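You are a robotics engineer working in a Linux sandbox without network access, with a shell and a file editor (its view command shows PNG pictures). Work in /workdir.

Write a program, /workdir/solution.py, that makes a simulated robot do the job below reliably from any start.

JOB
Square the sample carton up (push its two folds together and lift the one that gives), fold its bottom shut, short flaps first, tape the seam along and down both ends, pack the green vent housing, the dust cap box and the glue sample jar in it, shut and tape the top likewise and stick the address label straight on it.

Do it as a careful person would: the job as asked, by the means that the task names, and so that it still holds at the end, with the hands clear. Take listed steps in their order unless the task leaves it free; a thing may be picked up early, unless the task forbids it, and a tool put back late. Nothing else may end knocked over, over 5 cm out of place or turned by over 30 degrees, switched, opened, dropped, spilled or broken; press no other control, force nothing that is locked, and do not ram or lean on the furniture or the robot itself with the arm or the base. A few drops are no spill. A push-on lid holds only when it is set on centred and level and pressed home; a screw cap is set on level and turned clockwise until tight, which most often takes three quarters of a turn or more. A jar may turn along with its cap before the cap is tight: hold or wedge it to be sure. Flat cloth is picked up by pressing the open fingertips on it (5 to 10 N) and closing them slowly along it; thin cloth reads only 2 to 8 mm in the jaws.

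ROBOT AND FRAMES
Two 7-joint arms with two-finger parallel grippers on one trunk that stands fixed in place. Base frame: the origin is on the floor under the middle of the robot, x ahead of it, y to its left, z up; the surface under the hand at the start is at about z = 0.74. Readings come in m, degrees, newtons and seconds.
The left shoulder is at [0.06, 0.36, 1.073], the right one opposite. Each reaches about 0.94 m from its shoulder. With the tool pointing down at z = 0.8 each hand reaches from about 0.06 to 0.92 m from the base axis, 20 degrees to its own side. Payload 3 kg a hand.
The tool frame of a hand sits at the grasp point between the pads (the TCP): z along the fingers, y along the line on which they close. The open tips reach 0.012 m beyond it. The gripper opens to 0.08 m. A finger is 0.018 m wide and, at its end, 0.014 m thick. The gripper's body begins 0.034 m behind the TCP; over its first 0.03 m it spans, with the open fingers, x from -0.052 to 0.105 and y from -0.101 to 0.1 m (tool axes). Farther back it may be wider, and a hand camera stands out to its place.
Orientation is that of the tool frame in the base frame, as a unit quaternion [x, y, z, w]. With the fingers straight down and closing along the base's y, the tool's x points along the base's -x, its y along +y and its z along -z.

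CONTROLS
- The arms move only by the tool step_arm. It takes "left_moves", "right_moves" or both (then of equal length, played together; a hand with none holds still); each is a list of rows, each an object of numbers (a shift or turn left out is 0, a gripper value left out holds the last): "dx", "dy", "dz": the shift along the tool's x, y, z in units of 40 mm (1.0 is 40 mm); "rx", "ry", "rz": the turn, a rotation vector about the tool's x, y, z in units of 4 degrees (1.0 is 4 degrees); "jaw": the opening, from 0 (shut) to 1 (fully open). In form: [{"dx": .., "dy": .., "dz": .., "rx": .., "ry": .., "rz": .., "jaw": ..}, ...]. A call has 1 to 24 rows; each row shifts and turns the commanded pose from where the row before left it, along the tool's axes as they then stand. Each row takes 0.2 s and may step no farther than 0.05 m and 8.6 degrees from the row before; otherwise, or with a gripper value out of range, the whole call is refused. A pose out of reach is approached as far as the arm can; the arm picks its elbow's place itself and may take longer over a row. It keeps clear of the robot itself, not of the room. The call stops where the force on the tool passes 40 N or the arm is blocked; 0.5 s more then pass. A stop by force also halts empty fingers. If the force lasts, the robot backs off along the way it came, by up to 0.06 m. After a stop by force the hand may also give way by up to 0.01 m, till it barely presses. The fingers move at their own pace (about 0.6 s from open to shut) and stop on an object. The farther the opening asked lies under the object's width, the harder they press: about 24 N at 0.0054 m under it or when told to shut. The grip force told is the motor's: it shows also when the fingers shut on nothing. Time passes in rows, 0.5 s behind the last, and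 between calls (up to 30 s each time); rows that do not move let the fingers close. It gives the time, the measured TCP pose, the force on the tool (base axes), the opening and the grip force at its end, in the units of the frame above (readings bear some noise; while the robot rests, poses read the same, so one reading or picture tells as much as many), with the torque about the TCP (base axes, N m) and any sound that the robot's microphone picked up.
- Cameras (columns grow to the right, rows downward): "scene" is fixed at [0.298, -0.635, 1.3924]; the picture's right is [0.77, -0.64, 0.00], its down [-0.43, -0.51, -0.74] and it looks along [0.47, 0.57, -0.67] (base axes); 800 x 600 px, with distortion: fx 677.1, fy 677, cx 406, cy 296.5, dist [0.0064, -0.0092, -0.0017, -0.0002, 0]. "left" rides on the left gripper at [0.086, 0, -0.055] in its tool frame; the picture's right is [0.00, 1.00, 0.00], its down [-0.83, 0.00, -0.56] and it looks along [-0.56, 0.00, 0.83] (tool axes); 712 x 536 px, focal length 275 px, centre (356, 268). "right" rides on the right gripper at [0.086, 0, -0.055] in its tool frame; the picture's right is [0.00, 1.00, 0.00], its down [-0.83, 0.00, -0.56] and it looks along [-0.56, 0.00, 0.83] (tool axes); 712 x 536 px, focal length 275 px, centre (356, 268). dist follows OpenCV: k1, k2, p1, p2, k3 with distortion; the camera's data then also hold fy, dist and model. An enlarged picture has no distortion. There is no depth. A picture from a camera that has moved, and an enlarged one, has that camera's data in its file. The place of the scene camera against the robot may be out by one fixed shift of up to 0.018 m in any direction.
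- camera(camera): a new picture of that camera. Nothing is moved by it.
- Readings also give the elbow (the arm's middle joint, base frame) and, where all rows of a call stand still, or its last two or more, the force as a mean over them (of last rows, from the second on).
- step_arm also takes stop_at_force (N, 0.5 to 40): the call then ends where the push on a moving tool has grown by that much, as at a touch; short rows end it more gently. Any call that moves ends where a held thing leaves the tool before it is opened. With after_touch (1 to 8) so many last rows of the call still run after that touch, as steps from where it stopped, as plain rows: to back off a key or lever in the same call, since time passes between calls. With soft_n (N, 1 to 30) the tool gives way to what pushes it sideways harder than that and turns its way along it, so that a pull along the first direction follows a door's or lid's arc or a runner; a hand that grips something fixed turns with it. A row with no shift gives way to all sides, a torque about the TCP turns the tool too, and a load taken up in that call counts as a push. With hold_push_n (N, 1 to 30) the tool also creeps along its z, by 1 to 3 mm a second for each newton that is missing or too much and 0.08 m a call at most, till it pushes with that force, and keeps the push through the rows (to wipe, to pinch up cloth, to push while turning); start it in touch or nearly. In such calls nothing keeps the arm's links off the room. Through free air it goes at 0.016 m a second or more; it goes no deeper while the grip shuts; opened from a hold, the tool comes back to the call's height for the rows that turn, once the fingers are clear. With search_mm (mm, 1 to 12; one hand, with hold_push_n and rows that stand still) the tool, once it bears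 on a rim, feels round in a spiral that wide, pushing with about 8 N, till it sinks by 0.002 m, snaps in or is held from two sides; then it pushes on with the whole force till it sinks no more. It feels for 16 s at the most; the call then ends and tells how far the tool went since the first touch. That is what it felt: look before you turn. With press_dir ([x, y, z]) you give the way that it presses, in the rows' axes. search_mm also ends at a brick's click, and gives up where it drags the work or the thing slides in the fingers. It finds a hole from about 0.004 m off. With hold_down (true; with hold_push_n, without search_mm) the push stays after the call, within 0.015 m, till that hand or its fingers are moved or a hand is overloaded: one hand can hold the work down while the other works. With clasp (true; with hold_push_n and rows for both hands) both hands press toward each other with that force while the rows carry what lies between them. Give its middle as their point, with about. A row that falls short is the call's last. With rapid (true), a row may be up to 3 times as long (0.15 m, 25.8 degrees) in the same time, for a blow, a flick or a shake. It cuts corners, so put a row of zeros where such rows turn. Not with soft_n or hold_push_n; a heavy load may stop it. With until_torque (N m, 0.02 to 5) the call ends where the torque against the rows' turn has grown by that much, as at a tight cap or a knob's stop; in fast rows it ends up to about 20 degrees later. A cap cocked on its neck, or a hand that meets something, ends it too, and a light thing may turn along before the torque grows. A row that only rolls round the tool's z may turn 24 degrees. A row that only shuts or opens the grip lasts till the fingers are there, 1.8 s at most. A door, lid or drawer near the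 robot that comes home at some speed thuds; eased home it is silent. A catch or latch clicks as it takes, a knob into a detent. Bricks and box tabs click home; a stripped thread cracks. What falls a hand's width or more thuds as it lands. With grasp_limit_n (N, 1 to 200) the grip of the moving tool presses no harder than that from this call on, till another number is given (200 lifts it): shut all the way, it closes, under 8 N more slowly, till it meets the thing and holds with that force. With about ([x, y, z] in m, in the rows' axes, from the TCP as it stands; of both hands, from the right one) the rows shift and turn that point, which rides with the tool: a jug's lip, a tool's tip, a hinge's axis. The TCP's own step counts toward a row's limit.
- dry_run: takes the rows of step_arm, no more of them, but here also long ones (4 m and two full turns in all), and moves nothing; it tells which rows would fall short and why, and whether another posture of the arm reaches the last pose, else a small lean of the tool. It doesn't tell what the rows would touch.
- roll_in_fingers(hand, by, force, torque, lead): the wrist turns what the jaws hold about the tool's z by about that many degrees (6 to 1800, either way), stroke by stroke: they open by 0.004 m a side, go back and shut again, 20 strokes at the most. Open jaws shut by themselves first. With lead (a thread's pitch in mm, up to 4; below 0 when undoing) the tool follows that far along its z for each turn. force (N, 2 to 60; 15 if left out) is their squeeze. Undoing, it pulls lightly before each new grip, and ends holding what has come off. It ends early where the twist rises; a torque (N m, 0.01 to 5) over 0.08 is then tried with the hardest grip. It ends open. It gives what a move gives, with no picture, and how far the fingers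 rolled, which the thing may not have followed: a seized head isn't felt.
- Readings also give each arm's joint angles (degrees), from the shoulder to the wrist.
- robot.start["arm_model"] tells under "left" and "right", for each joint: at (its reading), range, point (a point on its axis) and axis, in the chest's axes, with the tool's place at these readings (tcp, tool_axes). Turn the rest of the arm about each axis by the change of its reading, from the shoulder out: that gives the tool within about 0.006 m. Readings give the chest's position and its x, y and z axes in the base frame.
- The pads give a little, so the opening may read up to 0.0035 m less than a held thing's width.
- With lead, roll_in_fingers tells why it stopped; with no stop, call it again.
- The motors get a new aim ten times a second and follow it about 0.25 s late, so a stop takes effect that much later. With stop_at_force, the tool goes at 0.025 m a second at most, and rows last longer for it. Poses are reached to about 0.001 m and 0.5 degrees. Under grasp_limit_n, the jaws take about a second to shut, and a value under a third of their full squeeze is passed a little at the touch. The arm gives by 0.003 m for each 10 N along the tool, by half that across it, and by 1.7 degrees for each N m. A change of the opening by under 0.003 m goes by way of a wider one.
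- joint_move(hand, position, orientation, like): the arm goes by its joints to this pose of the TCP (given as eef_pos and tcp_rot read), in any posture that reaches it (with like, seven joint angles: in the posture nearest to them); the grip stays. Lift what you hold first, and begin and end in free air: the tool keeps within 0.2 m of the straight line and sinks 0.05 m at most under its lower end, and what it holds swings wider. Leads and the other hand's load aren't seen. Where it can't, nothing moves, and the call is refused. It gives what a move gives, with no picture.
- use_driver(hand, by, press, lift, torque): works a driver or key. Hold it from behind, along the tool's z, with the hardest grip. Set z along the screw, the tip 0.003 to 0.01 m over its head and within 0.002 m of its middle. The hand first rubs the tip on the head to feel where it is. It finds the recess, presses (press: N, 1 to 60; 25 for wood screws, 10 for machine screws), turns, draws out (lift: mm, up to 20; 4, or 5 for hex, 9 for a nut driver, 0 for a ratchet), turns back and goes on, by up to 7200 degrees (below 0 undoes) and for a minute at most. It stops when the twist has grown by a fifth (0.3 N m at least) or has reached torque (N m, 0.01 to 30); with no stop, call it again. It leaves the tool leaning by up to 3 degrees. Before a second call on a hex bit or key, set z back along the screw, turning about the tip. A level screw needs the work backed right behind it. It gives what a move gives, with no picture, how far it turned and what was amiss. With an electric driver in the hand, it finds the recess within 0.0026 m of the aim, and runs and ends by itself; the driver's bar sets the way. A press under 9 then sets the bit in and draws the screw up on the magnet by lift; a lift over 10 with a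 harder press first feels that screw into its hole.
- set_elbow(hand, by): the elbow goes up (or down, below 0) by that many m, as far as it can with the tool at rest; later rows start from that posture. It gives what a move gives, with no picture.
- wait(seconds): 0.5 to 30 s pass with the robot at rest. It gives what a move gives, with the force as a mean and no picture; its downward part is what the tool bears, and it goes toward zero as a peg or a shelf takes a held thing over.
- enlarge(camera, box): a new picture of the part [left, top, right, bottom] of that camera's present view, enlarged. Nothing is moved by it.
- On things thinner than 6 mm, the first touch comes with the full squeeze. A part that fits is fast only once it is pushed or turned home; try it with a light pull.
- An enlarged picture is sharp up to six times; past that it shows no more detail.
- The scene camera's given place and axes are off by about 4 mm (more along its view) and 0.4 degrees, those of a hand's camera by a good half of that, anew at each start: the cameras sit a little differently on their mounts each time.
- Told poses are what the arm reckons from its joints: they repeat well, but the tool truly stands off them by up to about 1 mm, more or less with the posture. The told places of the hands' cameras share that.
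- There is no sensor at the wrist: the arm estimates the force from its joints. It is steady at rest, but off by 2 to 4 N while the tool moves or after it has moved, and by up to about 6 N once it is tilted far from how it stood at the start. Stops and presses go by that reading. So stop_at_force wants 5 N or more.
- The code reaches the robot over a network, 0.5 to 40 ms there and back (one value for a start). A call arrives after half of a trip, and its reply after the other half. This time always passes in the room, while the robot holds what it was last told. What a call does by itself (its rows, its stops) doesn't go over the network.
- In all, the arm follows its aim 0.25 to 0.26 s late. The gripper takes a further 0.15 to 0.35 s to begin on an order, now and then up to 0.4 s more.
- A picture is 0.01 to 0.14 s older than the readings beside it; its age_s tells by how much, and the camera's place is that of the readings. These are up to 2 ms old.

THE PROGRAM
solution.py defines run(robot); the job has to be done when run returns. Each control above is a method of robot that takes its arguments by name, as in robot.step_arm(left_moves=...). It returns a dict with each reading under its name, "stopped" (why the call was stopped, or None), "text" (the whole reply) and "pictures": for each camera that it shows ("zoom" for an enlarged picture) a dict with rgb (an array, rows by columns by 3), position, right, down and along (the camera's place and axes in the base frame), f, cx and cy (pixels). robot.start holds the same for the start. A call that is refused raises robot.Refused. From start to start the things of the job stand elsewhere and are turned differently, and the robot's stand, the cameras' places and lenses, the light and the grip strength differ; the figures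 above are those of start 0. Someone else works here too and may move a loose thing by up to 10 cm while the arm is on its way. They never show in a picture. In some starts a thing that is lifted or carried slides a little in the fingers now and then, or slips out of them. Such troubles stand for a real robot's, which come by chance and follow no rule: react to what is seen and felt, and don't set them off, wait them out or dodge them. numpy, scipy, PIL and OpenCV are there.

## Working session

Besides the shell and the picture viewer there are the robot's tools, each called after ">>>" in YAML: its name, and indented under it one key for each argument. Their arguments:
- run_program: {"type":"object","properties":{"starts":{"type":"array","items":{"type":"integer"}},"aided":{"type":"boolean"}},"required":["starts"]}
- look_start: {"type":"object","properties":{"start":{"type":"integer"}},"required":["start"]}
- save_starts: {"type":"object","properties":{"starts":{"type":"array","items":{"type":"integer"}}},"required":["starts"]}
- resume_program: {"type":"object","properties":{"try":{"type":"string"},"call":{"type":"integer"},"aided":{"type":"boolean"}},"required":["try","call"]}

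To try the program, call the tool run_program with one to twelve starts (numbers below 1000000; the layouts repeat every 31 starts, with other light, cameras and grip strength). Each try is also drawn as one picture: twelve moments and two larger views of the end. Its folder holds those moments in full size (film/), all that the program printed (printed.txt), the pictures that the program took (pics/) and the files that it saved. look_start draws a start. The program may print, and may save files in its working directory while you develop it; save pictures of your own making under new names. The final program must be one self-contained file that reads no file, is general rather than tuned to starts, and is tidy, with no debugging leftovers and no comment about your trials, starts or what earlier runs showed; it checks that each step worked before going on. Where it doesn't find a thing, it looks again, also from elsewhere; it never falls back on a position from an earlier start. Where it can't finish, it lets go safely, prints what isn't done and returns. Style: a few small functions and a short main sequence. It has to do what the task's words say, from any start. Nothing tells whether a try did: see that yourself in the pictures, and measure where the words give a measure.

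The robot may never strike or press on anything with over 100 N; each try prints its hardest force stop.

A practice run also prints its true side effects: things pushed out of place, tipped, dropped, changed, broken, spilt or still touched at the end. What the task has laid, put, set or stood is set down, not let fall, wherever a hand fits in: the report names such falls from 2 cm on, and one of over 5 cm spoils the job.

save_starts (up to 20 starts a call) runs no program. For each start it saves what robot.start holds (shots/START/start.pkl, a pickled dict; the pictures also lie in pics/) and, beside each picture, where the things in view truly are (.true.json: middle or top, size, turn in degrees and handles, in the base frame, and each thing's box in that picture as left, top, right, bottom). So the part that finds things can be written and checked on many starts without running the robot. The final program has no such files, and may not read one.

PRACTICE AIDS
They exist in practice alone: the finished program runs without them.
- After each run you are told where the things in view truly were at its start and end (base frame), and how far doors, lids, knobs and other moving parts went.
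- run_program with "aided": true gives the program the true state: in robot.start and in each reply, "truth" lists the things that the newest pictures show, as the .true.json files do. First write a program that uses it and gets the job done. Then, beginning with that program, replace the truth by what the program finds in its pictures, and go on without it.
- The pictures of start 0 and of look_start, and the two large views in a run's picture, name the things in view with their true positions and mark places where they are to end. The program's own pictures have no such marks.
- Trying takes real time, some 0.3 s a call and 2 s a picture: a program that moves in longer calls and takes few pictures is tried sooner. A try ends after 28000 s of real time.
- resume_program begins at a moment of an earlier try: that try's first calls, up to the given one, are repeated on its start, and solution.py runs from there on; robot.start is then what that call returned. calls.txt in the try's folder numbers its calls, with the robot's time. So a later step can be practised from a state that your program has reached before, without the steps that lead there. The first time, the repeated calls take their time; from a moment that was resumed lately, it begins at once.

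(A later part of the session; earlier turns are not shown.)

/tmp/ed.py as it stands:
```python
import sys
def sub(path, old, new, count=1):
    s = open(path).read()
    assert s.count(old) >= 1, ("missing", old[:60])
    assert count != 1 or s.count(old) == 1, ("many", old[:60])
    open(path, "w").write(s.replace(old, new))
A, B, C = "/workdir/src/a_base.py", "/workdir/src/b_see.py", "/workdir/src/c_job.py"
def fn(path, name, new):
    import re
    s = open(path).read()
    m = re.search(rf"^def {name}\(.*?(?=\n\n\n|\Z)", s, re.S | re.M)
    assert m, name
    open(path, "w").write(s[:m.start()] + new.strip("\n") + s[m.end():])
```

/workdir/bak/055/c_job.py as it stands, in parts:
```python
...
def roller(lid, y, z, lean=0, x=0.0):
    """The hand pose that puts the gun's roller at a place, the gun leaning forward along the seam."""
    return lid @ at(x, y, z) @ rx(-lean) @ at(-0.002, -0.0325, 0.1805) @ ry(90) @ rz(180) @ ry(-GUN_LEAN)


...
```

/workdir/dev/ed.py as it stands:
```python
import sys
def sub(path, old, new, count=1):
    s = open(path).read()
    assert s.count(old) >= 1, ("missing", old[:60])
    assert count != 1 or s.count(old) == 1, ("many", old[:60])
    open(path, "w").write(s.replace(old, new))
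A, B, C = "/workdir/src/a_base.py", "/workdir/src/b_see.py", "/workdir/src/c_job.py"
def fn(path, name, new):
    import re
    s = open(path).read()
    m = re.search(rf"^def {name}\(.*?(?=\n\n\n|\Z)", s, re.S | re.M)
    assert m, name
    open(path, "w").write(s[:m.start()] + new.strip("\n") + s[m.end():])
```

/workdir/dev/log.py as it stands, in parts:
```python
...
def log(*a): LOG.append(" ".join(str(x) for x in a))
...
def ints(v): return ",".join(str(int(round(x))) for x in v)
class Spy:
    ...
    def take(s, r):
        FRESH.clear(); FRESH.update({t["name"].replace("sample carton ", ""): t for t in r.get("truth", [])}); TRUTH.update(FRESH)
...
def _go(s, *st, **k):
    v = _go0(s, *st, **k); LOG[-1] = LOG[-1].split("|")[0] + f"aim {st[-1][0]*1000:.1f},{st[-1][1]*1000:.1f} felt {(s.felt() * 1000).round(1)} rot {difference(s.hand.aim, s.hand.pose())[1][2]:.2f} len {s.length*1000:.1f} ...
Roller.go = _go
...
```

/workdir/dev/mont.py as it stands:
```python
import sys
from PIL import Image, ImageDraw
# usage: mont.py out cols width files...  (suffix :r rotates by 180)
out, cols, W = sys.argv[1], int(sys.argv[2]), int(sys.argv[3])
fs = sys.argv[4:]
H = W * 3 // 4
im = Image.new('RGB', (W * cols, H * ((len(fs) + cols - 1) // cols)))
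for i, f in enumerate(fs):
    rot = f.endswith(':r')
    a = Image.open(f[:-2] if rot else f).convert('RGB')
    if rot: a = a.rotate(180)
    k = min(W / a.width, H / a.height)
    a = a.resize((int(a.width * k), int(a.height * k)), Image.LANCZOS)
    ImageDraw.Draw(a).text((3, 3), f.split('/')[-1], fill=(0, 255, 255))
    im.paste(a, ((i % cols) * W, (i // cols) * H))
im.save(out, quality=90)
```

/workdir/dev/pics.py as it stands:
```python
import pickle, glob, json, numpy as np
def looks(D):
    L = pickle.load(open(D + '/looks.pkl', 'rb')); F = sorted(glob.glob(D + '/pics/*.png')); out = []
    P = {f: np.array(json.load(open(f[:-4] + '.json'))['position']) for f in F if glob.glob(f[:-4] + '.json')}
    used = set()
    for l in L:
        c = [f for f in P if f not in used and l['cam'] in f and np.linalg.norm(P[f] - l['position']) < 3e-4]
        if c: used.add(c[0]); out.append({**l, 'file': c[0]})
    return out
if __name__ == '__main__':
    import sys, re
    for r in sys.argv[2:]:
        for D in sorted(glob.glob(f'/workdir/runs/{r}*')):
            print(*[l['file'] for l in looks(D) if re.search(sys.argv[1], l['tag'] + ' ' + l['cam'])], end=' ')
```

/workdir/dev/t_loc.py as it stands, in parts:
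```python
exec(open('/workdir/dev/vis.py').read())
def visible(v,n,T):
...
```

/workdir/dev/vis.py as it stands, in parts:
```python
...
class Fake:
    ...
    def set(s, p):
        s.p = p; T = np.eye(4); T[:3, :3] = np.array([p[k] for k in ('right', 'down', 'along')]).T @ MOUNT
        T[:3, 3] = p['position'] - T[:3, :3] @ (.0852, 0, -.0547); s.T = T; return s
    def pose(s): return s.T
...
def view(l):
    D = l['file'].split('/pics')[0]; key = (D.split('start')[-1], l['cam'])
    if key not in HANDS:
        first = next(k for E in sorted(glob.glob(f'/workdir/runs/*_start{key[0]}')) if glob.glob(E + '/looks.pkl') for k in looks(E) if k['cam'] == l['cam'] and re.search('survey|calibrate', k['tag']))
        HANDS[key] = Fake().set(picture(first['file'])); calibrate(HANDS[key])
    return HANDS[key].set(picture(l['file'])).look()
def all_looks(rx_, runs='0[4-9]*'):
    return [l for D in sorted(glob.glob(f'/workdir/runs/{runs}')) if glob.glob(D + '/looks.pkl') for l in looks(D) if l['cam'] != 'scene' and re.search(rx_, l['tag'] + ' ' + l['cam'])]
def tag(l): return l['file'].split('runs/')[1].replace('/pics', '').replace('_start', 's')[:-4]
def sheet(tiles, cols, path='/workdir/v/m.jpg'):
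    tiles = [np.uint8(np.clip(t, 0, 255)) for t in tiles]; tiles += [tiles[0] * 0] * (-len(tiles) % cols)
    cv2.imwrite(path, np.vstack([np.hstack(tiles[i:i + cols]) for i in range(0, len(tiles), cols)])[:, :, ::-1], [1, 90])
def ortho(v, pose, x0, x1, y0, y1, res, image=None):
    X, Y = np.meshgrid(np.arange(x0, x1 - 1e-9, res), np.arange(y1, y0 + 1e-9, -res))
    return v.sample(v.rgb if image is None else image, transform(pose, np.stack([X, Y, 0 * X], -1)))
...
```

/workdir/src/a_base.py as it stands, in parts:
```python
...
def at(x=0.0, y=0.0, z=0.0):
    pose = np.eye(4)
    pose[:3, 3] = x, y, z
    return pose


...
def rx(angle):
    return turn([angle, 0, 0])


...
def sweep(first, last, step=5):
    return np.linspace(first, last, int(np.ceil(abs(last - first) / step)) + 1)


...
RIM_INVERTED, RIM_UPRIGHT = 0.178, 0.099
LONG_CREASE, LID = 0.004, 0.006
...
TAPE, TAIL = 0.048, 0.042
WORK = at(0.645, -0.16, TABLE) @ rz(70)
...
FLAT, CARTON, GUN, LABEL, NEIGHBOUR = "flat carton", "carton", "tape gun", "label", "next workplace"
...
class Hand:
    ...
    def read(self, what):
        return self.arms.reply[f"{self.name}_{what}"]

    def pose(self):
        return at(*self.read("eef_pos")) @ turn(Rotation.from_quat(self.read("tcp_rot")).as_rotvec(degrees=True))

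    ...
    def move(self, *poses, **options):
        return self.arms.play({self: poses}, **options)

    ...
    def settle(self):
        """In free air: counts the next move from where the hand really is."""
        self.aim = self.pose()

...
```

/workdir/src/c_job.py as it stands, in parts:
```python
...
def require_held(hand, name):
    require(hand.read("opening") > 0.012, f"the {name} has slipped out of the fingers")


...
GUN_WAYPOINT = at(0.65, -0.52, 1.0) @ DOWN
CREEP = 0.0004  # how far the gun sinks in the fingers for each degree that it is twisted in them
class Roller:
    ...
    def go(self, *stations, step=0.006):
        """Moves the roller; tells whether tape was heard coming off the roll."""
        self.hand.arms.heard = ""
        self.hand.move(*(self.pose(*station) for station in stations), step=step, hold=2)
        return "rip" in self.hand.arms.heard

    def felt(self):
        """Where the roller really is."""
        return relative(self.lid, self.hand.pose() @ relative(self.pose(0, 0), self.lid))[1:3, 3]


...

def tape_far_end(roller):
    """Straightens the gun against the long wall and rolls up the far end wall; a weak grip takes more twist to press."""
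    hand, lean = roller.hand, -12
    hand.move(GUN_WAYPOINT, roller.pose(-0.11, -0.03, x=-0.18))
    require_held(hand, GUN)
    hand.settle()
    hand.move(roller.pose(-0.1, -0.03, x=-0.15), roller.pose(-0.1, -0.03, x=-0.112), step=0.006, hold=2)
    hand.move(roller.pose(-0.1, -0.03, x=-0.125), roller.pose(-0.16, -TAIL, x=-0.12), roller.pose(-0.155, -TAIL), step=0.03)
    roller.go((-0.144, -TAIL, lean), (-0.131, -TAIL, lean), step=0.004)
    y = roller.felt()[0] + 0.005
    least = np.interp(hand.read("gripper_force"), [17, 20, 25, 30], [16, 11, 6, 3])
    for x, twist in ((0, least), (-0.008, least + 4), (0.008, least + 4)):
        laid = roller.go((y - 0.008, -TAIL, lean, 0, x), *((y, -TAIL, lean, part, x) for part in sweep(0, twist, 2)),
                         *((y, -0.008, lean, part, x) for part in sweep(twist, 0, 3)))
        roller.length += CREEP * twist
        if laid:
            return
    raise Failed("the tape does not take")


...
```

>>> run_program:
  starts: [107,110,113,114]
  aided: true

```text
start 107: the program ran to its end; ended at 714 s after 310 calls; force stops 0; side effects: none; picture: runs/073_start107/film.png
truly, at the start (base frame, m): sample carton middle [0.664, -0.089, 0.742], turned -83.0 degrees; green vent housing middle [0.681, 0.118, 0.755], turned 88.0 degrees; sample carton inside top [0.619, -0.095, 0.823], turned -83.0 degrees; dust cap box middle [0.737, 0.255, 0.758], turned -112.0 degrees; glue sample jar middle [0.632, 0.301, 0.762], turned 67.0 degrees; address label middle [0.86, 0.195, 0.815], turned -66.0 degrees; sample carton back bottom flap middle [0.593, -0.259, 0.751], turned to 0.0 degrees (shut 90.0, open 0.0); sample carton back wall middle [0.684, -0.248, 0.751], turned to 178.0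 degrees (shut 90.0, open 0.0); sample carton right bottom flap middle [0.602, -0.298, 0.745], turned to -0.0 degrees (shut 90.0, open 0.0); sample carton front bottom flap middle [0.573, -0.1, 0.742], turned to 0.0 degrees (shut 90.0, open 0.0); sample carton right wall middle [0.689, -0.288, 0.745], turned to 2.0 degrees (shut 90.0, open 0.0); sample carton left bottom flap middle [0.572, -0.06, 0.748], turned to 0.0 degrees (shut 90.0, open 0.0); sample carton left wall middle [0.659, -0.049, 0.748], turned to 2.0 degrees (shut 90.0, open 0.0); sample carton back top flap middle [0.774, -0.236, 0.751], turned to 0.0 degrees (shut 90.0, open 0.0); sample carton right top flap middle [0.775, -0.277, 0.745], turned to -0.0 degrees (shut 90.0, open 0.0); sample carton front top flap middle [0.754, -0.078, 0.742], turned to 0.0 degrees (shut 90.0, open 0.0)
truly, at the end (base frame, m): sample carton middle [0.616, -0.238, 0.792], turned 160.0 degrees; address label middle [0.638, -0.118, 0.845], turned -110.0 degrees; sample carton front top flap middle [0.63, -0.199, 0.843], turned to 90.2 degrees (shut 90.0, open 0.0); red tape gun middle [0.817, -0.513, 0.769], turned 14.0 degrees
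truly, parts that move: sample carton back bottom flap turns from 90 (shut) to 0 (open) degrees: 0 at the start, -1.4 to 90.3 on the way, 90 at the end; sample carton back wall turns from 90 (shut) to 0 (open) degrees: 178 at the start, 49 to 178 on the way, 90.5 at the end; sample carton right bottom flap turns from 90 (shut) to 0 (open) degrees: -0 at the start, -8 to 148.3 on the way, 89.7 at the end; sample carton front bottom flap turns from 90 (shut) to 0 (open) degrees: 0 at the start, -1.5 to 90.3 on the way, 90 at the end; sample carton right wall turns from 90 (shut) to 0 (open) degrees: 2 at the start, 2 to 131 on the way, 89.5 at the end; sample carton left bottom flap turns from 90 (shut) to 0 (open) degrees: 0 at the start, -7.4 to 144.3 on the way, 89.7 at the end; sample carton left wall turns from 90 (shut) to 0 (open) degrees: 2 at the start, 2 to 131 on the way, 89.5 at the end; sample carton back top flap turns from 90 (shut) to 0 (open) degrees: 0 at the start, -86.3 to 90.3 on the way, 90.3 at the end

start 110: the program ran to its end; ended at 714 s after 302 calls; force stops 0; side effects: none; picture: runs/073_start110/film.png
truly, at the start (base frame, m): sample carton middle [0.687, -0.195, 0.742], turned -98.0 degrees; green vent housing middle [0.57, 0.078, 0.755], turned -88.0 degrees; sample carton inside top [0.643, -0.189, 0.823], turned -98.0 degrees; dust cap box middle [0.677, 0.144, 0.758], turned -1.0 degrees; glue sample jar middle [0.888, -0.112, 0.762], turned -27.0 degrees; address label middle [0.89, 0.083, 0.815], turned -110.0 degrees; sample carton back bottom flap middle [0.574, -0.341, 0.751], turned to 0.0 degrees (shut 90.0, open 0.0); sample carton right bottom flap middle [0.573, -0.381, 0.745], turned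 to -0.0 degrees (shut 90.0, open 0.0); sample carton back wall middle [0.665, -0.354, 0.751], turned to 178.0 degrees (shut 90.0, open 0.0); sample carton right wall middle [0.659, -0.394, 0.745], turned to 2.0 degrees (shut 90.0, open 0.0); sample carton back top flap middle [0.755, -0.367, 0.751], turned to 0.0 degrees (shut 90.0, open 0.0); sample carton right top flap middle [0.746, -0.406, 0.745], turned to -0.0 degrees (shut 90.0, open 0.0); sample carton front bottom flap middle [0.597, -0.182, 0.742], turned to 0.0 degrees (shut 90.0, open 0.0); sample carton left bottom flap middle [0.606, -0.143, 0.748], turned to 0.0 degrees (shut 90.0, open 0.0); sample carton left wall middle [0.693, -0.156, 0.748], turned to 2.0 degrees (shut 90.0, open 0.0); label feeder middle [0.914, 0.074, 0.777], turned -110.0 degrees
truly, at the end (base frame, m): sample carton middle [0.613, -0.238, 0.792], turned 159.0 degrees; address label middle [0.638, -0.121, 0.845], turned -111.0 degrees; red tape gun middle [0.784, -0.662, 0.769], turned -18.0 degrees; sample carton front top flap middle [0.628, -0.2, 0.843], turned to 90.2 degrees (shut 90.0, open 0.0)
truly, parts that move: sample carton back bottom flap turns from 90 (shut) to 0 (open) degrees: 0 at the start, 0 to 90.3 on the way, 90 at the end; sample carton right bottom flap turns from 90 (shut) to 0 (open) degrees: -0 at the start, -7.9 to 149.2 on the way, 89.7 at the end; sample carton back wall turns from 90 (shut) to 0 (open) degrees: 178 at the start, 48.9 to 178 on the way, 90.5 at the end; sample carton right wall turns from 90 (shut) to 0 (open) degrees: 2 at the start, 2 to 131.1 on the way, 89.5 at the end; sample carton back top flap turns from 90 (shut) to 0 (open) degrees: 0 at the start, -86.1 to 90.3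 on the way, 90.3 at the end; sample carton right top flap turns from 90 (shut) to 0 (open) degrees: -0 at the start, -8.3 to 138.9 on the way, 90 at the end; sample carton front bottom flap turns from 90 (shut) to 0 (open) degrees: 0 at the start, 0 to 90.3 on the way, 90 at the end; sample carton left bottom flap turns from 90 (shut) to 0 (open) degrees: 0 at the start, -8.1 to 144.9 on the way, 89.7 at the end

start 113: the program ran to its end; ended at 710 s after 305 calls; force stops 0; side effects: none; picture: runs/073_start113/film.png
truly, at the start (base frame, m): sample carton middle [0.686, -0.203, 0.742], turned -56.0 degrees; green vent housing middle [0.629, 0.038, 0.755], turned -83.0 degrees; sample carton inside top [0.648, -0.227, 0.823], turned -56.0 degrees; dust cap box middle [0.776, 0.229, 0.758], turned -166.0 degrees; glue sample jar middle [0.708, 0.016, 0.762], turned -12.0 degrees; address label middle [0.79, 0.048, 0.815], turned -91.0 degrees; sample carton left bottom flap middle [0.591, -0.218, 0.748], turned to 0.0 degrees (shut 90.0, open 0.0); sample carton front bottom flap middle [0.61, -0.253, 0.742], turned to 0.0 degrees (shut 90.0, open 0.0); sample carton left wall middle [0.664, -0.169, 0.748], turned to 2.0 degrees (shut 90.0, open 0.0); sample carton back bottom flap middle [0.698, -0.387, 0.751], turned to 0.0 degrees (shut 90.0, open 0.0); label feeder middle [0.816, 0.047, 0.777], turned -91.0 degrees; sample carton back wall middle [0.774, -0.336, 0.751], turned to 178.0 degrees (shut 90.0, open 0.0); sample carton left top flap middle [0.736, -0.121, 0.748], turned to 0.0 degrees (shut 90.0, open 0.0); sample carton front top flap middle [0.762, -0.152, 0.742], turned to 0.0 degrees (shut 90.0, open 0.0)
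truly, at the end (base frame, m): sample carton middle [0.618, -0.238, 0.792], turned 160.0 degrees; address label middle [0.79, 0.048, 0.815], turned -91.0 degrees; sample carton left top flap middle [0.722, -0.189, 0.839], turned to 90.3 degrees (shut 90.0, open 0.0); sample carton right top flap middle [0.57, -0.132, 0.839], turned to 90.0 degrees (shut 90.0, open 0.0); sample carton front top flap middle [0.632, -0.2, 0.843], turned to 90.2 degrees (shut 90.0, open 0.0); sample carton left wall middle [0.76, -0.203, 0.792], turned to 89.7 degrees (shut 90.0, open 0.0); sample carton right wall middle [0.532, -0.118, 0.792], turned to 89.7 degrees (shut 90.0, open 0.0); sample carton back top flap middle [0.66, -0.122, 0.843], turned to 90.3 degrees (shut 90.0, open 0.0); sample carton left bottom flap middle [0.722, -0.189, 0.745], turned to 89.8 degrees (shut 90.0, open 0.0); sample carton right bottom flap middle [0.57, -0.132, 0.745], turned to 89.8 degrees (shut 90.0, open 0.0); sample carton back wall middle [0.674, -0.084, 0.792], turned to 90.3 degrees (shut 90.0, open 0.0); sample carton front bottom flap middle [0.632, -0.2, 0.742], turned to 90.0 degrees (shut 90.0, open 0.0); leaflet middle [1.036, -0.174, 0.873], turned -83.0 degrees; label feeder middle [0.816, 0.047, 0.777], turned -91.0 degrees; red tape gun middle [0.82, -0.586, 0.769], turned -8.0 degrees
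truly, parts that move: sample carton left bottom flap turns from 90 (shut) to 0 (open) degrees: 0 at the start, -7.7 to 147.8 on the way, 89.8 at the end; sample carton front bottom flap turns from 90 (shut) to 0 (open) degrees: 0 at the start, 0 to 90.3 on the way, 90 at the end; sample carton left wall turns from 90 (shut) to 0 (open) degrees: 2 at the start, 2 to 135 on the way, 89.7 at the end; sample carton back bottom flap turns from 90 (shut) to 0 (open) degrees: 0 at the start, 0 to 90.3 on the way, 90 at the end; sample carton back wall turns from 90 (shut) to 0 (open) degrees: 178 at the start, 45 to 178 on the way, 90.3 at the end; sample carton left top flap turns from 90 (shut) to 0 (open) degrees: 0 at the start, -7.7 to 149.7 on the way, 90.3 at the end; sample carton front top flap turns from 90 (shut) to 0 (open) degrees: 0 at the start, -87 to 90.3 on the way, 90.2 at the end; sample carton back top flap turns from 90 (shut) to 0 (open) degrees: 0 at the start, -85.7 to 90.3 on the way, 90.3 at the end
Trouble: the flat carton does not slide into place.
Stopped: the tape does not cover the seam and both ends. Not done: tape the top, stick the label on.

start 114: the program ran to its end; ended at 290 s after 116 calls; force stops 0; side effects: none; picture: runs/073_start114/film.png
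truly, at the start (base frame, m): sample carton middle [0.712, -0.17, 0.742], turned -91.0 degrees; green vent housing middle [0.704, 0.125, 0.755], turned 65.0 degrees; sample carton inside top [0.667, -0.169, 0.823], turned -91.0 degrees; dust cap box middle [0.864, 0.215, 0.758], turned -101.0 degrees; glue sample jar middle [0.586, 0.027, 0.762], turned 15.0 degrees; address label middle [0.883, 0.08, 0.815], turned -88.0 degrees; sample carton back bottom flap middle [0.617, -0.328, 0.751], turned to 0.0 degrees (shut 90.0, open 0.0); sample carton right bottom flap middle [0.62, -0.368, 0.745], turned to -0.0 degrees (shut 90.0, open 0.0); sample carton back wall middle [0.708, -0.33, 0.751], turned to 178.0 degrees (shut 90.0, open 0.0); sample carton right wall middle [0.707, -0.37, 0.745], turned to 2.0 degrees (shut 90.0, open 0.0); sample carton front bottom flap middle [0.62, -0.168, 0.742], turned to 0.0 degrees (shut 90.0, open 0.0); sample carton left bottom flap middle [0.625, -0.128, 0.748], turned to 0.0 degrees (shut 90.0, open 0.0); sample carton back top flap middle [0.799, -0.332, 0.751], turned to 0.0 degrees (shut 90.0, open 0.0); sample carton right top flap middle [0.795, -0.372, 0.745], turned to -0.0 degrees (shut 90.0, open 0.0); sample carton left wall middle [0.712, -0.13, 0.748], turned to 2.0 degrees (shut 90.0, open 0.0); sample carton front top flap middle [0.803, -0.172, 0.742], turned to 0.0 degrees (shut 90.0, open 0.0)
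truly, at the end (base frame, m): sample carton middle [0.617, -0.237, 0.871], turned -20.0 degrees; green vent housing middle [0.704, 0.125, 0.755], turned 65.0 degrees; sample carton inside top [0.645, -0.16, 0.916], turned -20.0 degrees; dust cap box middle [0.864, 0.215, 0.758], turned -101.0 degrees; glue sample jar middle [0.603, 0.306, 0.762], turned 44.0 degrees; address label middle [0.883, 0.08, 0.815], turned -88.0 degrees; sample carton right bottom flap middle [0.722, -0.188, 0.918], turned to 90.1 degrees (shut 90.0, open 0.0); sample carton left bottom flap middle [0.569, -0.133, 0.918], turned to 90.1 degrees (shut 90.0, open 0.0); sample carton left wall middle [0.531, -0.119, 0.871], turned to 89.3 degrees (shut 90.0, open 0.0); sample carton right wall middle [0.76, -0.202, 0.871], turned to 89.3 degrees (shut 90.0, open 0.0); sample carton front bottom flap middle [0.631, -0.199, 0.922], turned to 90.2 degrees (shut 90.0, open 0.0); sample carton back bottom flap middle [0.661, -0.122, 0.922], turned to 90.3 degrees (shut 90.0, open 0.0); sample carton back wall middle [0.674, -0.084, 0.871], turned to 90.7 degrees (shut 90.0, open 0.0); sample carton left top flap middle [0.531, -0.119, 0.784], turned to 0.0 degrees (shut 90.0, open 0.0); sample carton right top flap middle [0.76, -0.202, 0.784], turned to -0.0 degrees (shut 90.0, open 0.0); sample carton front top flap middle [0.617, -0.237, 0.78], turned to 0.9 degrees (shut 90.0, open 0.0)
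truly, parts that move: sample carton back bottom flap turns from 90 (shut) to 0 (open) degrees: 0 at the start, 0 to 90.3 on the way, 90.3 at the end; sample carton right bottom flap turns from 90 (shut) to 0 (open) degrees: -0 at the start, -8.2 to 147.1 on the way, 90.1 at the end; sample carton back wall turns from 90 (shut) to 0 (open) degrees: 178 at the start, 49.3 to 178 on the way, 90.7 at the end; sample carton right wall turns from 90 (shut) to 0 (open) degrees: 2 at the start, 2 to 130.7 on the way, 89.3 at the end; sample carton front bottom flap turns from 90 (shut) to 0 (open) degrees: 0 at the start, 0 to 90.3 on the way, 90.2 at the end; sample carton left bottom flap turns from 90 (shut) to 0 (open) degrees: 0 at the start, -7.7 to 148.2 on the way, 90.1 at the end; sample carton back top flap turns from 90 (shut) to 0 (open) degrees: 0 at the start, 0 to 1.7 on the way, 1 at the end; sample carton right top flap turns from 90 (shut) to 0 (open) degrees: -0 at the start, -0 to -0 on the way, -0 at the end
Stopped: the tape does not cover the seam and both ends. Not done: tape the bottom, turn the carton over, pack the goods, fold the top, tape the top, stick the label on.
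```

```bash
cd /workdir; ./sm 073
```

```text
073_start107 calls #310 grip ['38'] maxF (28, '#89hold_down') snaps ['101 tape_near_end', '269 tape_near_end'] 
    #110 see tape 100,100,99
073_start110 calls #302 grip ['22'] maxF (26, '#249hold_down') snaps ['114 tape_near_end', '257 tape_near_end', '261 tape_near_end'] 
    #1 see glue jar 0.99 at 895,-115,-12 err 7,1,15
    #256 ! 257 tape_near_end<tape_seam heard: rip, snap, rip
073_start113 calls #305 grip ['21'] maxF (26, '#278hold_down') snaps ['141 tape_near_end', '274 tape_top', '290 tape_near_end'] Trouble: the flat carton does not slide into place.
Stopped: the tape does not cover the seam and both ends. Not done: tape the top, stick the label on.

    #10 see glue jar 0.94 at 702,16,1 err -6,-1,13
    #58 TROUBLE the flat carton does not slide into place
    #204 see dust cap box 0.65 at 777,231,-168 err -1,-2,-2
    #273 ! 274 tape_top<tape_seam heard: snap, rip
    #299 see tape 100,100,58
    #299 FAILED ['tape_seam', 'check_tape', 'require'] the tape does not cover the seam and both ends
    #299 TROUBLE the tape does not cover the seam and both ends
073_start114 calls #116 grip ['21'] maxF (27, '#89hold_down') snaps ['85 tape_top', '101 tape_near_end'] Stopped: the tape does not cover the seam and both ends. Not done: tape the bottom, turn the carton over, pack the goods, fold the top, tape the top, stick the label on.

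    #84 ! 85 tape_top<tape_seam heard: snap, rip
    #110 see tape 100,100,6
    #110 FAILED ['tape_seam', 'check_tape', 'require'] the tape does not cover the seam and both ends
    #110 TROUBLE the tape does not cover the seam and both ends
```

```bash
cd /workdir; for s in 114 113 110; do echo "== $s"; D=runs/073_start$s ./tl 'tape_far_end.*(aim|heard)|tape_top.*(aim -1|heard)' | grep -vE 'rip, rip'; done; python3 dev/mont.py v/m.jpg 3 500 $(python3 dev/pics.py 'check_tape.*right' 073_start114 073_start113 073_start110) $(python3 dev/pics.py 'check_tape.*left' 073_start110 | awk '{print $NF}')
```

```text
== 114
#83 206s tape_far_end e0,0,0 F7,-4,-3 o22.0 aim -131.0,-42.0 felt [-134.9  -43.7] rot -1.16
   ! 84 tape_far_end heard: rip
#84 211s tape_far_end e0,1,0 F6,-3,-3 o22.4 aim -129.9,-8.0 felt [-131.    -9.1] rot -0.48
   ! 85 tape_top heard: snap, rip
#85 216s tape_top e-1,0,5 F4,-2,8 o22.0 aim -110.0,8.0 felt [-107.9   13.1] rot 0.48
== 113
#123 289s tape_far_end e1,0,0 F3,0,-5 o22.2 aim -131.0,-42.0 felt [-134.6  -43.2] rot -0.92
#124 294s tape_far_end e1,1,0 F1,-1,-6 o22.6 aim -129.6,-8.0 felt [-129.9   -8.2] rot -0.01
   ! 125 tape_top heard: rip
#125 298s tape_top e0,1,6 F1,0,7 o21.8 aim -110.0,8.0 felt [-107.3   14.9] rot 0.67
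#272 626s tape_far_end e0,0,0 F3,-2,-5 o22.2 aim -131.0,-42.0 felt [-133.6  -43.4] rot -1.01
#273 631s tape_far_end e-1,1,0 F1,0,-6 o23.0 aim -128.6,-8.0 felt [-128.    -8.6] rot -0.02
   ! 274 tape_top heard: snap, rip
#274 636s tape_top e-1,0,5 F0,-1,8 o21.8 aim -110.0,8.0 felt [-106.3   14.2] rot 0.90
== 110
#96 231s tape_far_end e0,0,-1 F9,-4,-5 o21.9 aim -131.0,-42.0 felt [-134.8  -44.1] rot -1.23
#97 236s tape_far_end e-1,0,-1 F5,-2,-6 o22.7 aim -129.8,-8.0 felt [-128.8   -8.6] rot 0.00
   ! 98 tape_top heard: rip
#98 240s tape_top e-1,0,6 F4,-2,8 o21.9 aim -110.0,8.0 felt [-107.3   14.4] rot 0.54
#243 562s tape_far_end e1,-1,1 F9,-3,-5 o21.9 aim -131.0,-42.0 felt [-134.8  -42.3] rot -0.94
#244 567s tape_far_end e0,0,0 F4,-2,-5 o22.4 aim -129.8,-8.0 felt [-130.9   -8.4] rot -0.33
   ! 245 tape_top heard: rip
#245 572s tape_top e0,-1,5 F5,-2,6 o21.9 aim -110.0,8.0 felt [-108.7   13.4] rot 0.36
```

View /workdir/v/m.jpg

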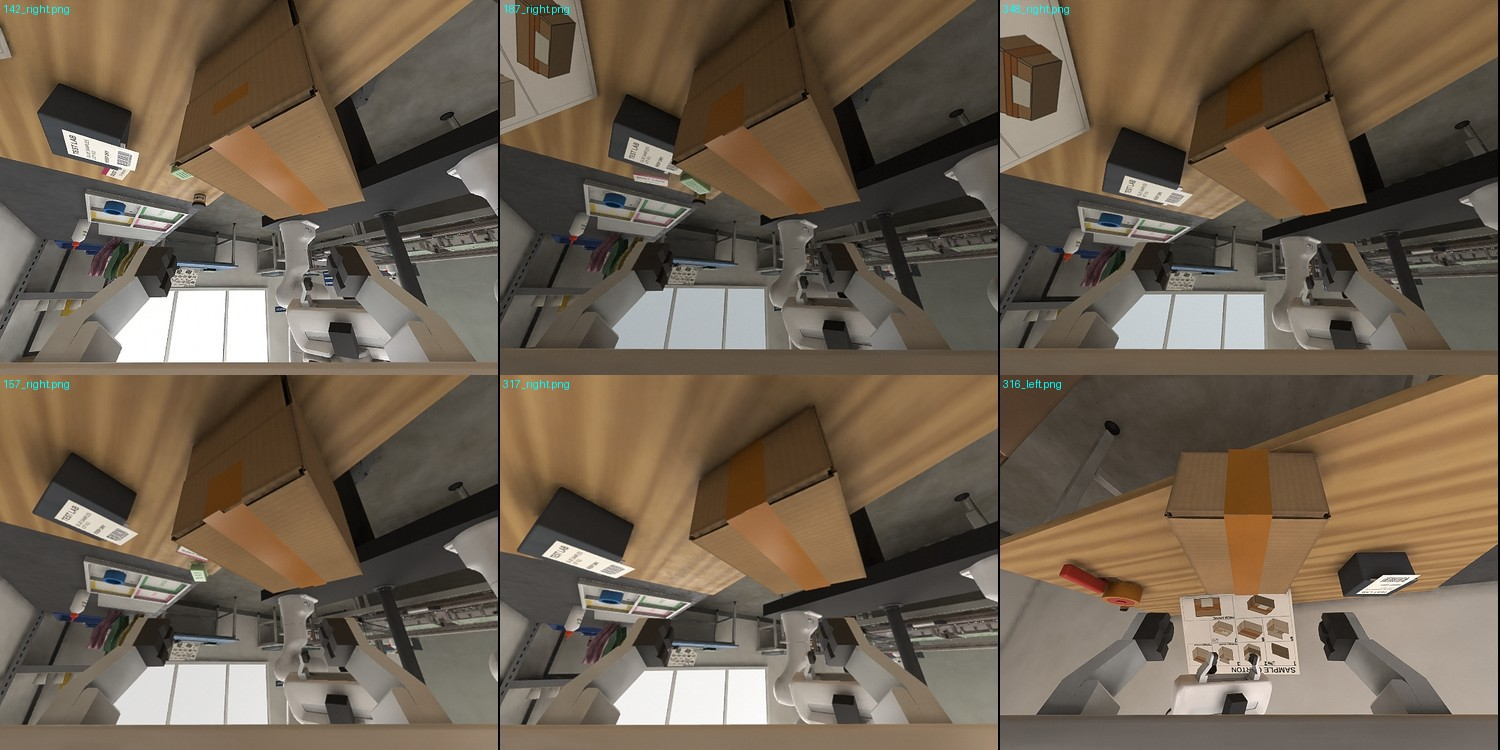

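```bash
cd /workdir && D=runs/073_start110 ./tl 'tape_near_end' | tail -14; python3 - <<'E'
exec(open('/workdir/dev/ed.py').read())
fn(C,'tape_far_end','''
def straighten_gun(roller):
    """Nudges the gun against the long wall, as it droops in the fingers, and takes it before the far end."""
    hand = roller.hand
    hand.move(GUN_WAYPOINT, roller.pose(-0.11, -0.03, x=-0.18))
    require_held(hand, GUN)
    hand.settle()
    hand.move(roller.pose(-0.1, -0.03, x=-0.15), roller.pose(-0.1, -0.03, x=-0.112), step=0.006, hold=2)
    hand.move(roller.pose(-0.1, -0.03, x=-0.125), roller.pose(-0.16, -TAIL, x=-0.12), roller.pose(-0.155, -TAIL), step=0.03)


def tape_far_end(roller):
    """Rolls up the far end wall; the hand keeps twisting to press, and more so where the tape is not heard to take."""
    lean, twist = -12, 0
    laid = roller.go((-0.144, -TAIL, lean), (-0.131, -TAIL, lean), step=0.004)
    y = roller.felt()[0] + 0.005
    first = np.interp(roller.hand.read("gripper_force"), [17, 20, 25, 30], [12, 8, 4, 1])
    for z, more in ((-TAIL, first), (-0.026, 2), (-0.009, 2)):
        for more in (more, 3, 3):
            laid |= roller.go(*([(y, z, lean, twist + more)] if twist else ((y, z, lean, part) for part in sweep(0, more, 2))), step=0.003)
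            twist += more
            if laid:
                break
        laid = False
    roller.go(*((y, z, lean, part) for part in sweep(twist, 0, 3)))
    roller.length += CREEP * twist
''')
sub(C,'''    tape_far_end(roller)
''','''    straighten_gun(roller)
    tape_far_end(roller)
''')
sub('/workdir/dev/log.py','''f"aim {st[-1][0]*1000:.1f},{st[-1][1]*1000:.1f} felt''','''f"aim {st[-1][0]*1000:.1f},{st[-1][1]*1000:.1f},{ints(st[-1][2:])} felt''')
E
./rs 073_start114 4 4
```

```text
   ! 114 tape_near_end heard: snap
#114 288s tape_near_end e-1,0,1 F-1,0,-4 o23.8 aim 129.2,-42.0 felt [119.5 -34.2] rot 0.05
#115 290s tape_near_end e0,0,1 F3,-2,-4 o23.8 aim 165.0,-42.0 felt [164.7 -41.2] rot -0.10
#255 609s tape_near_end e1,-2,1 F4,-2,-3 o21.9 aim 140.0,-8.0 felt [139.3  -8.7] rot 0.43
   ! 256 tape_near_end heard: rip
#256 610s tape_near_end e-3,0,-1 F-3,1,-3 o22.4 aim 131.0,-8.0 felt [134.1 -10.2] rot 0.43
   ! 257 tape_near_end heard: rip, snap, rip
#257 613s tape_near_end e-3,1,0 F-3,0,-2 o22.7 aim 129.1,-42.0 felt [132.5 -43.6] rot 0.43
#258 615s tape_near_end e-1,0,1 F1,0,-5 o23.0 aim 130.1,-42.0 felt [128.6 -38. ] rot 0.22
#259 616s tape_near_end e-1,1,0 F-1,-1,-5 o23.2 aim 130.1,-42.0 felt [124.6 -36.2] rot 0.43
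#260 618s tape_near_end e-1,0,0 F0,0,-5 o23.5 aim 130.1,-42.0 felt [121.3 -34.5] rot 0.17
   ! 261 tape_near_end heard: snap
#261 619s tape_near_end e-2,1,0 F-1,0,-4 o23.5 aim 130.1,-42.0 felt [121.8 -35.7] rot 0.24
#262 621s tape_near_end e0,1,0 F5,-2,-5 o23.5 aim 165.0,-42.0 felt [164.4 -41.2] rot -0.45
runs/073_start114 call 67
```

```bash
cd /workdir && D=runs/073_start107 ./tl 'tape_far_end.*(aim|heard)|tape_top.*(aim -110.0,8)' ; cat > dev/tails.py <<'E'
exec(open('/workdir/dev/vis.py').read())
t=[]
for r in sys.argv[1:]:
  L=all_looks('check_tape',r+'*')
  for l in L:
    v=view(l); s=1 if l['cam']=='left' else -1; rim=RIM_INVERTED if l['position'][2]>1.01 else RIM_UPRIGHT
    im=np.ascontiguousarray(ortho(v,WORK@at(0,s*.123,rim+LID)@rx(90),-.04,.04,-.075,.015,.0006))*1.5
    for z in range(0,70,10): cv2.line(im,(0,int((15+z)/.6)),(6,int((15+z)/.6)),(0,255,255))
    cv2.putText(im,tag(l).split('/')[0][4:]+(' b' if rim>.15 else ' t')+(' near' if s>0 else ' far'),(2,146),0,.4,(255,255,255)); t.append(im)
sheet(t,min(12,len(t)))
E
python3 dev/tails.py 072 073; ./rs 073_start114 4 4
```

```text
   ! 83 tape_far_end heard: rip
#83 204s tape_far_end e2,-2,0 F4,-1,-5 o21.8 aim -131.0,-42.0 felt [-136.5  -43.6] rot -0.97
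   ! 84 tape_far_end heard: rip
#84 208s tape_far_end e1,-1,-1 F1,-1,-5 o22.2 aim -131.5,-8.0 felt [-133.5   -8.8] rot 0.02
#85 212s tape_top e1,-1,2 F-2,-1,5 o21.8 aim -110.0,8.0 felt [-109.1   10.8] rot 0.76
   ! 251 tape_far_end heard: rip
#251 561s tape_far_end e1,-1,-1 F4,-1,-3 o21.8 aim -131.0,-42.0 felt [-136.7  -45. ] rot -1.54
   ! 252 tape_far_end heard: rip
#252 565s tape_far_end e0,0,-2 F0,0,-4 o22.3 aim -131.7,-8.0 felt [-132.7  -10.1] rot -0.47
#253 570s tape_top e-1,0,3 F-2,-1,6 o21.8 aim -110.0,8.0 felt [-108.5   11.1] rot 0.25
runs/073_start114 call 67
```

View /workdir/v/m.jpg

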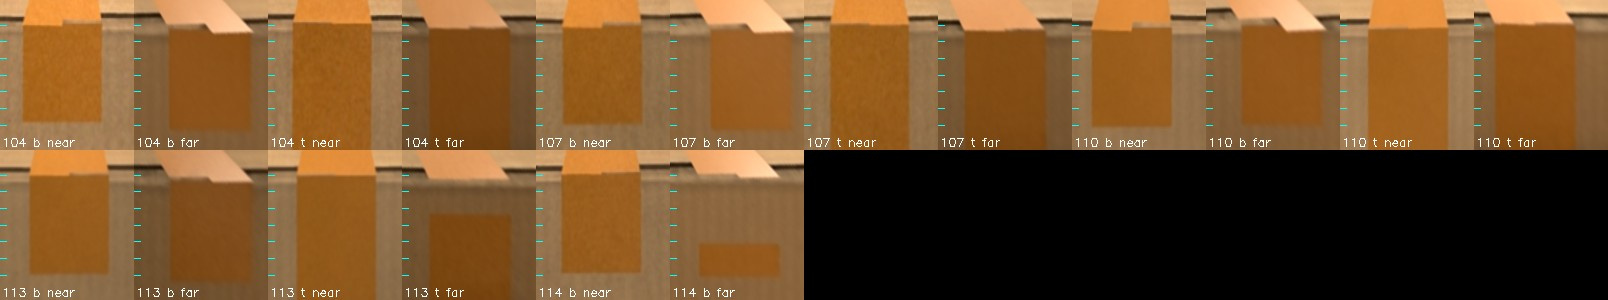

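```bash
cd /workdir; sed -i 's/(-0.026, 2), (-0.009, 2)/(-0.027, 2), (-0.008, 2)/' src/c_job.py; ./rs 073_start114 4 4
```

```text
runs/073_start114 call 67
```

>>> resume_program:
  try: "073_start114"
  call: 67
  aided: true

```text
start 114: the program ran to its end; ended at 299 s after 50 calls; force stops 0; side effects: none; picture: runs/074_start114/film.png
truly, at the start (base frame, m): sample carton middle [0.712, -0.17, 0.742], turned -91.0 degrees; green vent housing middle [0.704, 0.125, 0.755], turned 65.0 degrees; sample carton inside top [0.667, -0.169, 0.823], turned -91.0 degrees; dust cap box middle [0.864, 0.215, 0.758], turned -101.0 degrees; glue sample jar middle [0.586, 0.027, 0.762], turned 15.0 degrees; address label middle [0.883, 0.08, 0.815], turned -88.0 degrees; sample carton back bottom flap middle [0.617, -0.328, 0.751], turned to 0.0 degrees (shut 90.0, open 0.0); sample carton right bottom flap middle [0.62, -0.368, 0.745], turned to -0.0 degrees (shut 90.0, open 0.0); sample carton back wall middle [0.708, -0.33, 0.751], turned to 178.0 degrees (shut 90.0, open 0.0); sample carton right wall middle [0.707, -0.37, 0.745], turned to 2.0 degrees (shut 90.0, open 0.0); sample carton front bottom flap middle [0.62, -0.168, 0.742], turned to 0.0 degrees (shut 90.0, open 0.0); sample carton left bottom flap middle [0.625, -0.128, 0.748], turned to 0.0 degrees (shut 90.0, open 0.0); sample carton back top flap middle [0.799, -0.332, 0.751], turned to 0.0 degrees (shut 90.0, open 0.0); sample carton right top flap middle [0.795, -0.372, 0.745], turned to -0.0 degrees (shut 90.0, open 0.0); sample carton left wall middle [0.712, -0.13, 0.748], turned to 2.0 degrees (shut 90.0, open 0.0); sample carton front top flap middle [0.803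, -0.172, 0.742], turned to 0.0 degrees (shut 90.0, open 0.0)
truly, at the end (base frame, m): sample carton middle [0.617, -0.238, 0.871], turned -20.0 degrees; green vent housing middle [0.704, 0.125, 0.755], turned 65.0 degrees; sample carton inside top [0.644, -0.161, 0.916], turned -20.0 degrees; dust cap box middle [0.864, 0.215, 0.758], turned -101.0 degrees; glue sample jar middle [0.603, 0.306, 0.762], turned 44.0 degrees; address label middle [0.883, 0.08, 0.815], turned -88.0 degrees; sample carton front bottom flap middle [0.631, -0.2, 0.922], turned to 90.2 degrees (shut 90.0, open 0.0); sample carton front top flap middle [0.617, -0.237, 0.78], turned to 1.1 degrees (shut 90.0, open 0.0); red tape gun middle [0.833, -0.591, 0.769], turned 20.0 degrees; sample carton right bottom flap middle [0.722, -0.188, 0.918], turned to 90.0 degrees (shut 90.0, open 0.0)
truly, parts that move: sample carton back bottom flap turns from 90 (shut) to 0 (open) degrees: 0 at the start, 0 to 90.3 on the way, 90.3 at the end; sample carton right bottom flap turns from 90 (shut) to 0 (open) degrees: -0 at the start, -8.2 to 147.1 on the way, 90 at the end; sample carton back wall turns from 90 (shut) to 0 (open) degrees: 178 at the start, 49.3 to 178 on the way, 90.7 at the end; sample carton right wall turns from 90 (shut) to 0 (open) degrees: 2 at the start, 2 to 130.7 on the way, 89.3 at the end; sample carton front bottom flap turns from 90 (shut) to 0 (open) degrees: 0 at the start, 0 to 90.3 on the way, 90.2 at the end; sample carton left bottom flap turns from 90 (shut) to 0 (open) degrees: 0 at the start, -7.7 to 148.2 on the way, 90 at the end; sample carton back top flap turns from 90 (shut) to 0 (open) degrees: 0 at the start, 0 to 1.7 on the way, 0.6 at the end;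 sample carton right top flap turns from 90 (shut) to 0 (open) degrees: -0 at the start, -0 to -0 on the way, -0 at the end
```

```bash
cd /workdir; ./tl 'tape_far_end.*(aim|heard)|tape_top.*(aim -1|heard)|tape_near|see |FAIL|Error'; D=runs/073_start113 ./tl 'see flat|drag_into_place<sq'; grep '== square' runs/073_start113/log.txt
```

```text
   see tape gun 0.85 at 859,-569,22 err 2,6,1
   see tape gun 0.73 at 864,-571,20 err 6,2,-1
#83 207s tape_far_end e1,-1,-1 F6,-4,-4 o22.0 aim -131.0,-42.0,-12 felt [-134.7  -44. ] rot -0.68
   ! 84 tape_far_end heard: rip
#84 208s tape_far_end e2,-1,-1 F7,-3,-3 o24.3 aim -129.7,-42.0,-12,7 felt [-115.   -35.1] rot -1.22
   ! 85 tape_far_end heard: rip
#85 210s tape_far_end e1,-1,-1 F7,-3,-4 o25.1 aim -129.7,-27.0,-12,9 felt [-109.3  -17.7] rot -1.18
   ! 86 tape_far_end heard: rip
#86 213s tape_far_end e2,-1,-1 F9,-4,-5 o25.6 aim -129.7,-8.0,-12,11 felt [-104.8    4.8] rot -1.32
#87 214s tape_far_end e1,0,-1 F6,-3,-6 o22.2 aim -129.7,-8.0,-12,0 felt [-132.4  -10. ] rot -0.64
   ! 88 tape_top heard: rip
#88 219s tape_top e1,0,-1 F3,-3,0 o22.0 aim -110.0,8.0,-8 felt [-110.5    7.5] rot 0.20
   ! 89 tape_top heard: rip, rip
   ! 93 tape_top heard: rip, rip, rip
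   ! 94 tape_top heard: rip, rip, rip
   ! 95 tape_top heard: rip, rip
#98 257s tape_near_end e1,0,-2 F5,-1,-4 o22.0 aim 140.0,-8.0,83 felt [139.1  -9.9] rot -0.07
   ! 99 tape_near_end heard: rip
#99 258s tape_near_end e-2,0,0 F-2,2,-4 o22.2 aim 131.0,-8.0,83 felt [133.7 -10. ] rot 0.54
   ! 100 tape_near_end heard: rip
#100 260s tape_near_end e-2,1,0 F-1,0,-2 o22.8 aim 128.7,-42.0,83 felt [131.4 -44.3] rot 0.54
#101 263s tape_near_end e-1,0,0 F0,-2,-4 o22.8 aim 129.7,-42.0,60,-2 felt [128.3 -39.4] rot 0.41
#102 264s tape_near_end e-1,0,0 F1,0,-5 o23.4 aim 129.7,-42.0,50,-3 felt [123.6 -36.1] rot 0.28
#103 266s tape_near_end e0,0,0 F0,-3,-4 o23.8 aim 129.7,-42.0,44,-4 felt [120.1 -35.1] rot 0.10
   ! 104 tape_near_end heard: snap
#104 267s tape_near_end e-1,1,0 F1,-1,-5 o23.8 aim 129.7,-42.0,40,-4 felt [120.7 -35.5] rot 0.24
#105 269s tape_near_end e0,1,0 F4,-2,-4 o23.8 aim 165.0,-42.0,40 felt [164.5 -41.4] rot -0.26
   see tape 100,100,100
   see flat carton 1.02 at 688,-202,33 err 3,-1,-1
   see flat carton 0.91 at 686,-204,33 err -1,-1,-1
   see flat carton 0.98 at 602,-152,18 err -2,-1,0
   see flat carton 1.04 at 610,-145,6 err -1,0,0
   see flat carton 1.04 at 613,-144,3 err -1,0,-1
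   see flat carton 1.02 at 615,-145,0 err -1,0,0
== square the carton up (call 37) {'next workplace': (0.71, 0.3275, 0.0), 'vent housing': (0.6512, 0.2067, 150.2), 'dust cap box': (0.7777, 0.2281, -166.8), 'glue jar': (0.5991, 0.3032, 120.0), 'label': (0.7908, 0.0464, -1.5), 'flat carton': (0.6885, -0.202, 32.9), 'tape gun': (0.8374, -0.5846, -7.3)}
```

```bash
cd /workdir && for s in 113 114; do grep -E 'overbend|break_open|upend' runs/073_start$s/log.txt | sed -E 's/ q\([^)]*\)//g; s/<[a-z_]*//; s/ b[-0-9?].*//; s/ [RL]\[[^]]*\]//g; s/ o[0-9.]+//g' | cut -c1-130; echo; done
```

```text
#66 134s travel e-1,-1,1 F1,0,-1 e0,-1,0 F0,1,-1 | c[616,-145,742 -90 0] w2
#67 139s break_open e1,8,1 F-1,16,5 e0,-8,2 F-2,-18,-1 | c[617,-129,742 -90 0] w4
#68 142s break_open e0,4,-2 F0,9,-2 e0,-4,2 F1,-8,0 | c[616,-132,743 -90 0] w29
#69 147s break_open e0,0,0 F-1,3,0 e-1,0,1 F-1,-3,2 | c[616,-135,747 -90 3] w88
#70 150s break_open e0,3,0 F0,7,-1 e0,-3,2 F-1,-7,6 | c[616,-133,744 -90 1] w34
#71 153s break_open e-1,1,0 F-1,0,-1 | c[615,-137,742 -90 0] w29
#72 156s travel e0,1,-1 F0,0,0 | c[615,-136,742 -90 0] w20
#73 160s overbend e0,0,-1 F0,4,0 e-1,0,1 F-1,-5,0 | c[615,-138,742 -90 0] w88
#74 162s overbend e0,0,6 F-2,-2,9 | c[615,-138,742 -90 0] w87
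#75 164s overbend e0,0,0 F0,1,0 | c[615,-138,742 -90 0] w87
#76 167s overbend e-1,-1,1 F-3,-4,2 | c[607,-147,747 -97 4] w135
#78 179s overbend e-1,-1,3 F-2,1,4 | c[609,-150,742 -96 1] w80
#79 184s travel e0,1,0 F0,1,2 e-1,1,1 F-2,0,0 | c[609,-150,742 -96 0] w80
#80 185s upend e0,0,0 F-1,1,1 e0,0,0 F0,0,0 | c[609,-150,742 -96 0] w80
#81 188s upend e0,6,-1 F0,11,2 e-1,-6,0 F0,-10,0 | c[607,-165,742 -96 0] w96
#82 193s upend e1,5,-2 F-1,13,1 e0,-6,0 F-1,-12,-2 | c[537,-165,913 -91 90] w97
#83 195s upend e-1,0,-1 F-1,2,1 e-1,0,0 F-1,1,0 | c[538,-158,871 -92 90] w94
#84 196s upend e-1,0,0 F0,2,1 e-1,0,0 F0,0,-2 | c[538,-158,871 -92 90] w94

#26 51s travel e-1,0,-1 F-1,-1,0 e0,-1,1 F0,-1,-1 | c[645,-220,742 -91 0] w2
#27 56s break_open e2,7,1 F0,15,5 e0,-10,3 F-1,-17,0 | c[646,-205,742 -91 0] w5
#28 59s break_open e1,4,-2 F0,8,0 e1,-3,2 F-1,-11,1 | c[645,-207,742 -91 0] w29
#29 64s break_open e1,0,0 F0,1,-1 e0,0,1 F0,-2,2 | c[645,-210,747 -91 3] w87
#30 67s break_open e2,3,0 F0,8,0 e1,-3,3 F-1,-6,4 | c[645,-208,745 -91 1] w34
#31 70s break_open e0,0,0 F1,-2,-1 | c[645,-213,742 -91 0] w29
#32 74s travel e0,0,0 F-1,-2,2 | c[645,-210,742 -91 0] w20
#33 78s overbend e1,1,0 F0,4,0 e0,-1,0 F1,-4,2 | c[644,-212,742 -91 0] w88
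#34 79s overbend e1,0,5 F-3,-5,12 | c[644,-212,742 -91 0] w87
#35 81s overbend e1,0,-1 F0,0,1 | c[645,-212,742 -91 0] w87
#36 85s overbend e0,1,1 F-1,0,5 | c[644,-213,742 -91 0] w131
#38 97s overbend e0,0,0 F0,-1,2 | c[644,-213,742 -91 0] w76
#39 102s travel e1,0,-1 F1,1,0 e0,0,-1 F0,-1,-1 | c[644,-213,742 -91 0] w75
#40 103s upend e0,0,1 F0,1,-1 e0,0,1 F1,-4,2 | c[644,-213,742 -91 0] w75
#41 106s upend e1,5,1 F0,12,1 e-1,-5,2 F-1,-13,1 | c[644,-232,742 -91 0] w90
#42 111s upend e2,5,0 F0,12,0 e0,-6,1 F4,-11,1 | c[564,-230,907 -92 91] w90
#43 113s upend e-1,0,0 F1,0,0 e-1,0,0 F3,0,1 | c[562,-230,871 -91 90] w90
#44 114s upend e-1,0,0 F0,0,0 e0,0,1 F4,0,0 | c[562,-230,871 -91 90] w90
```

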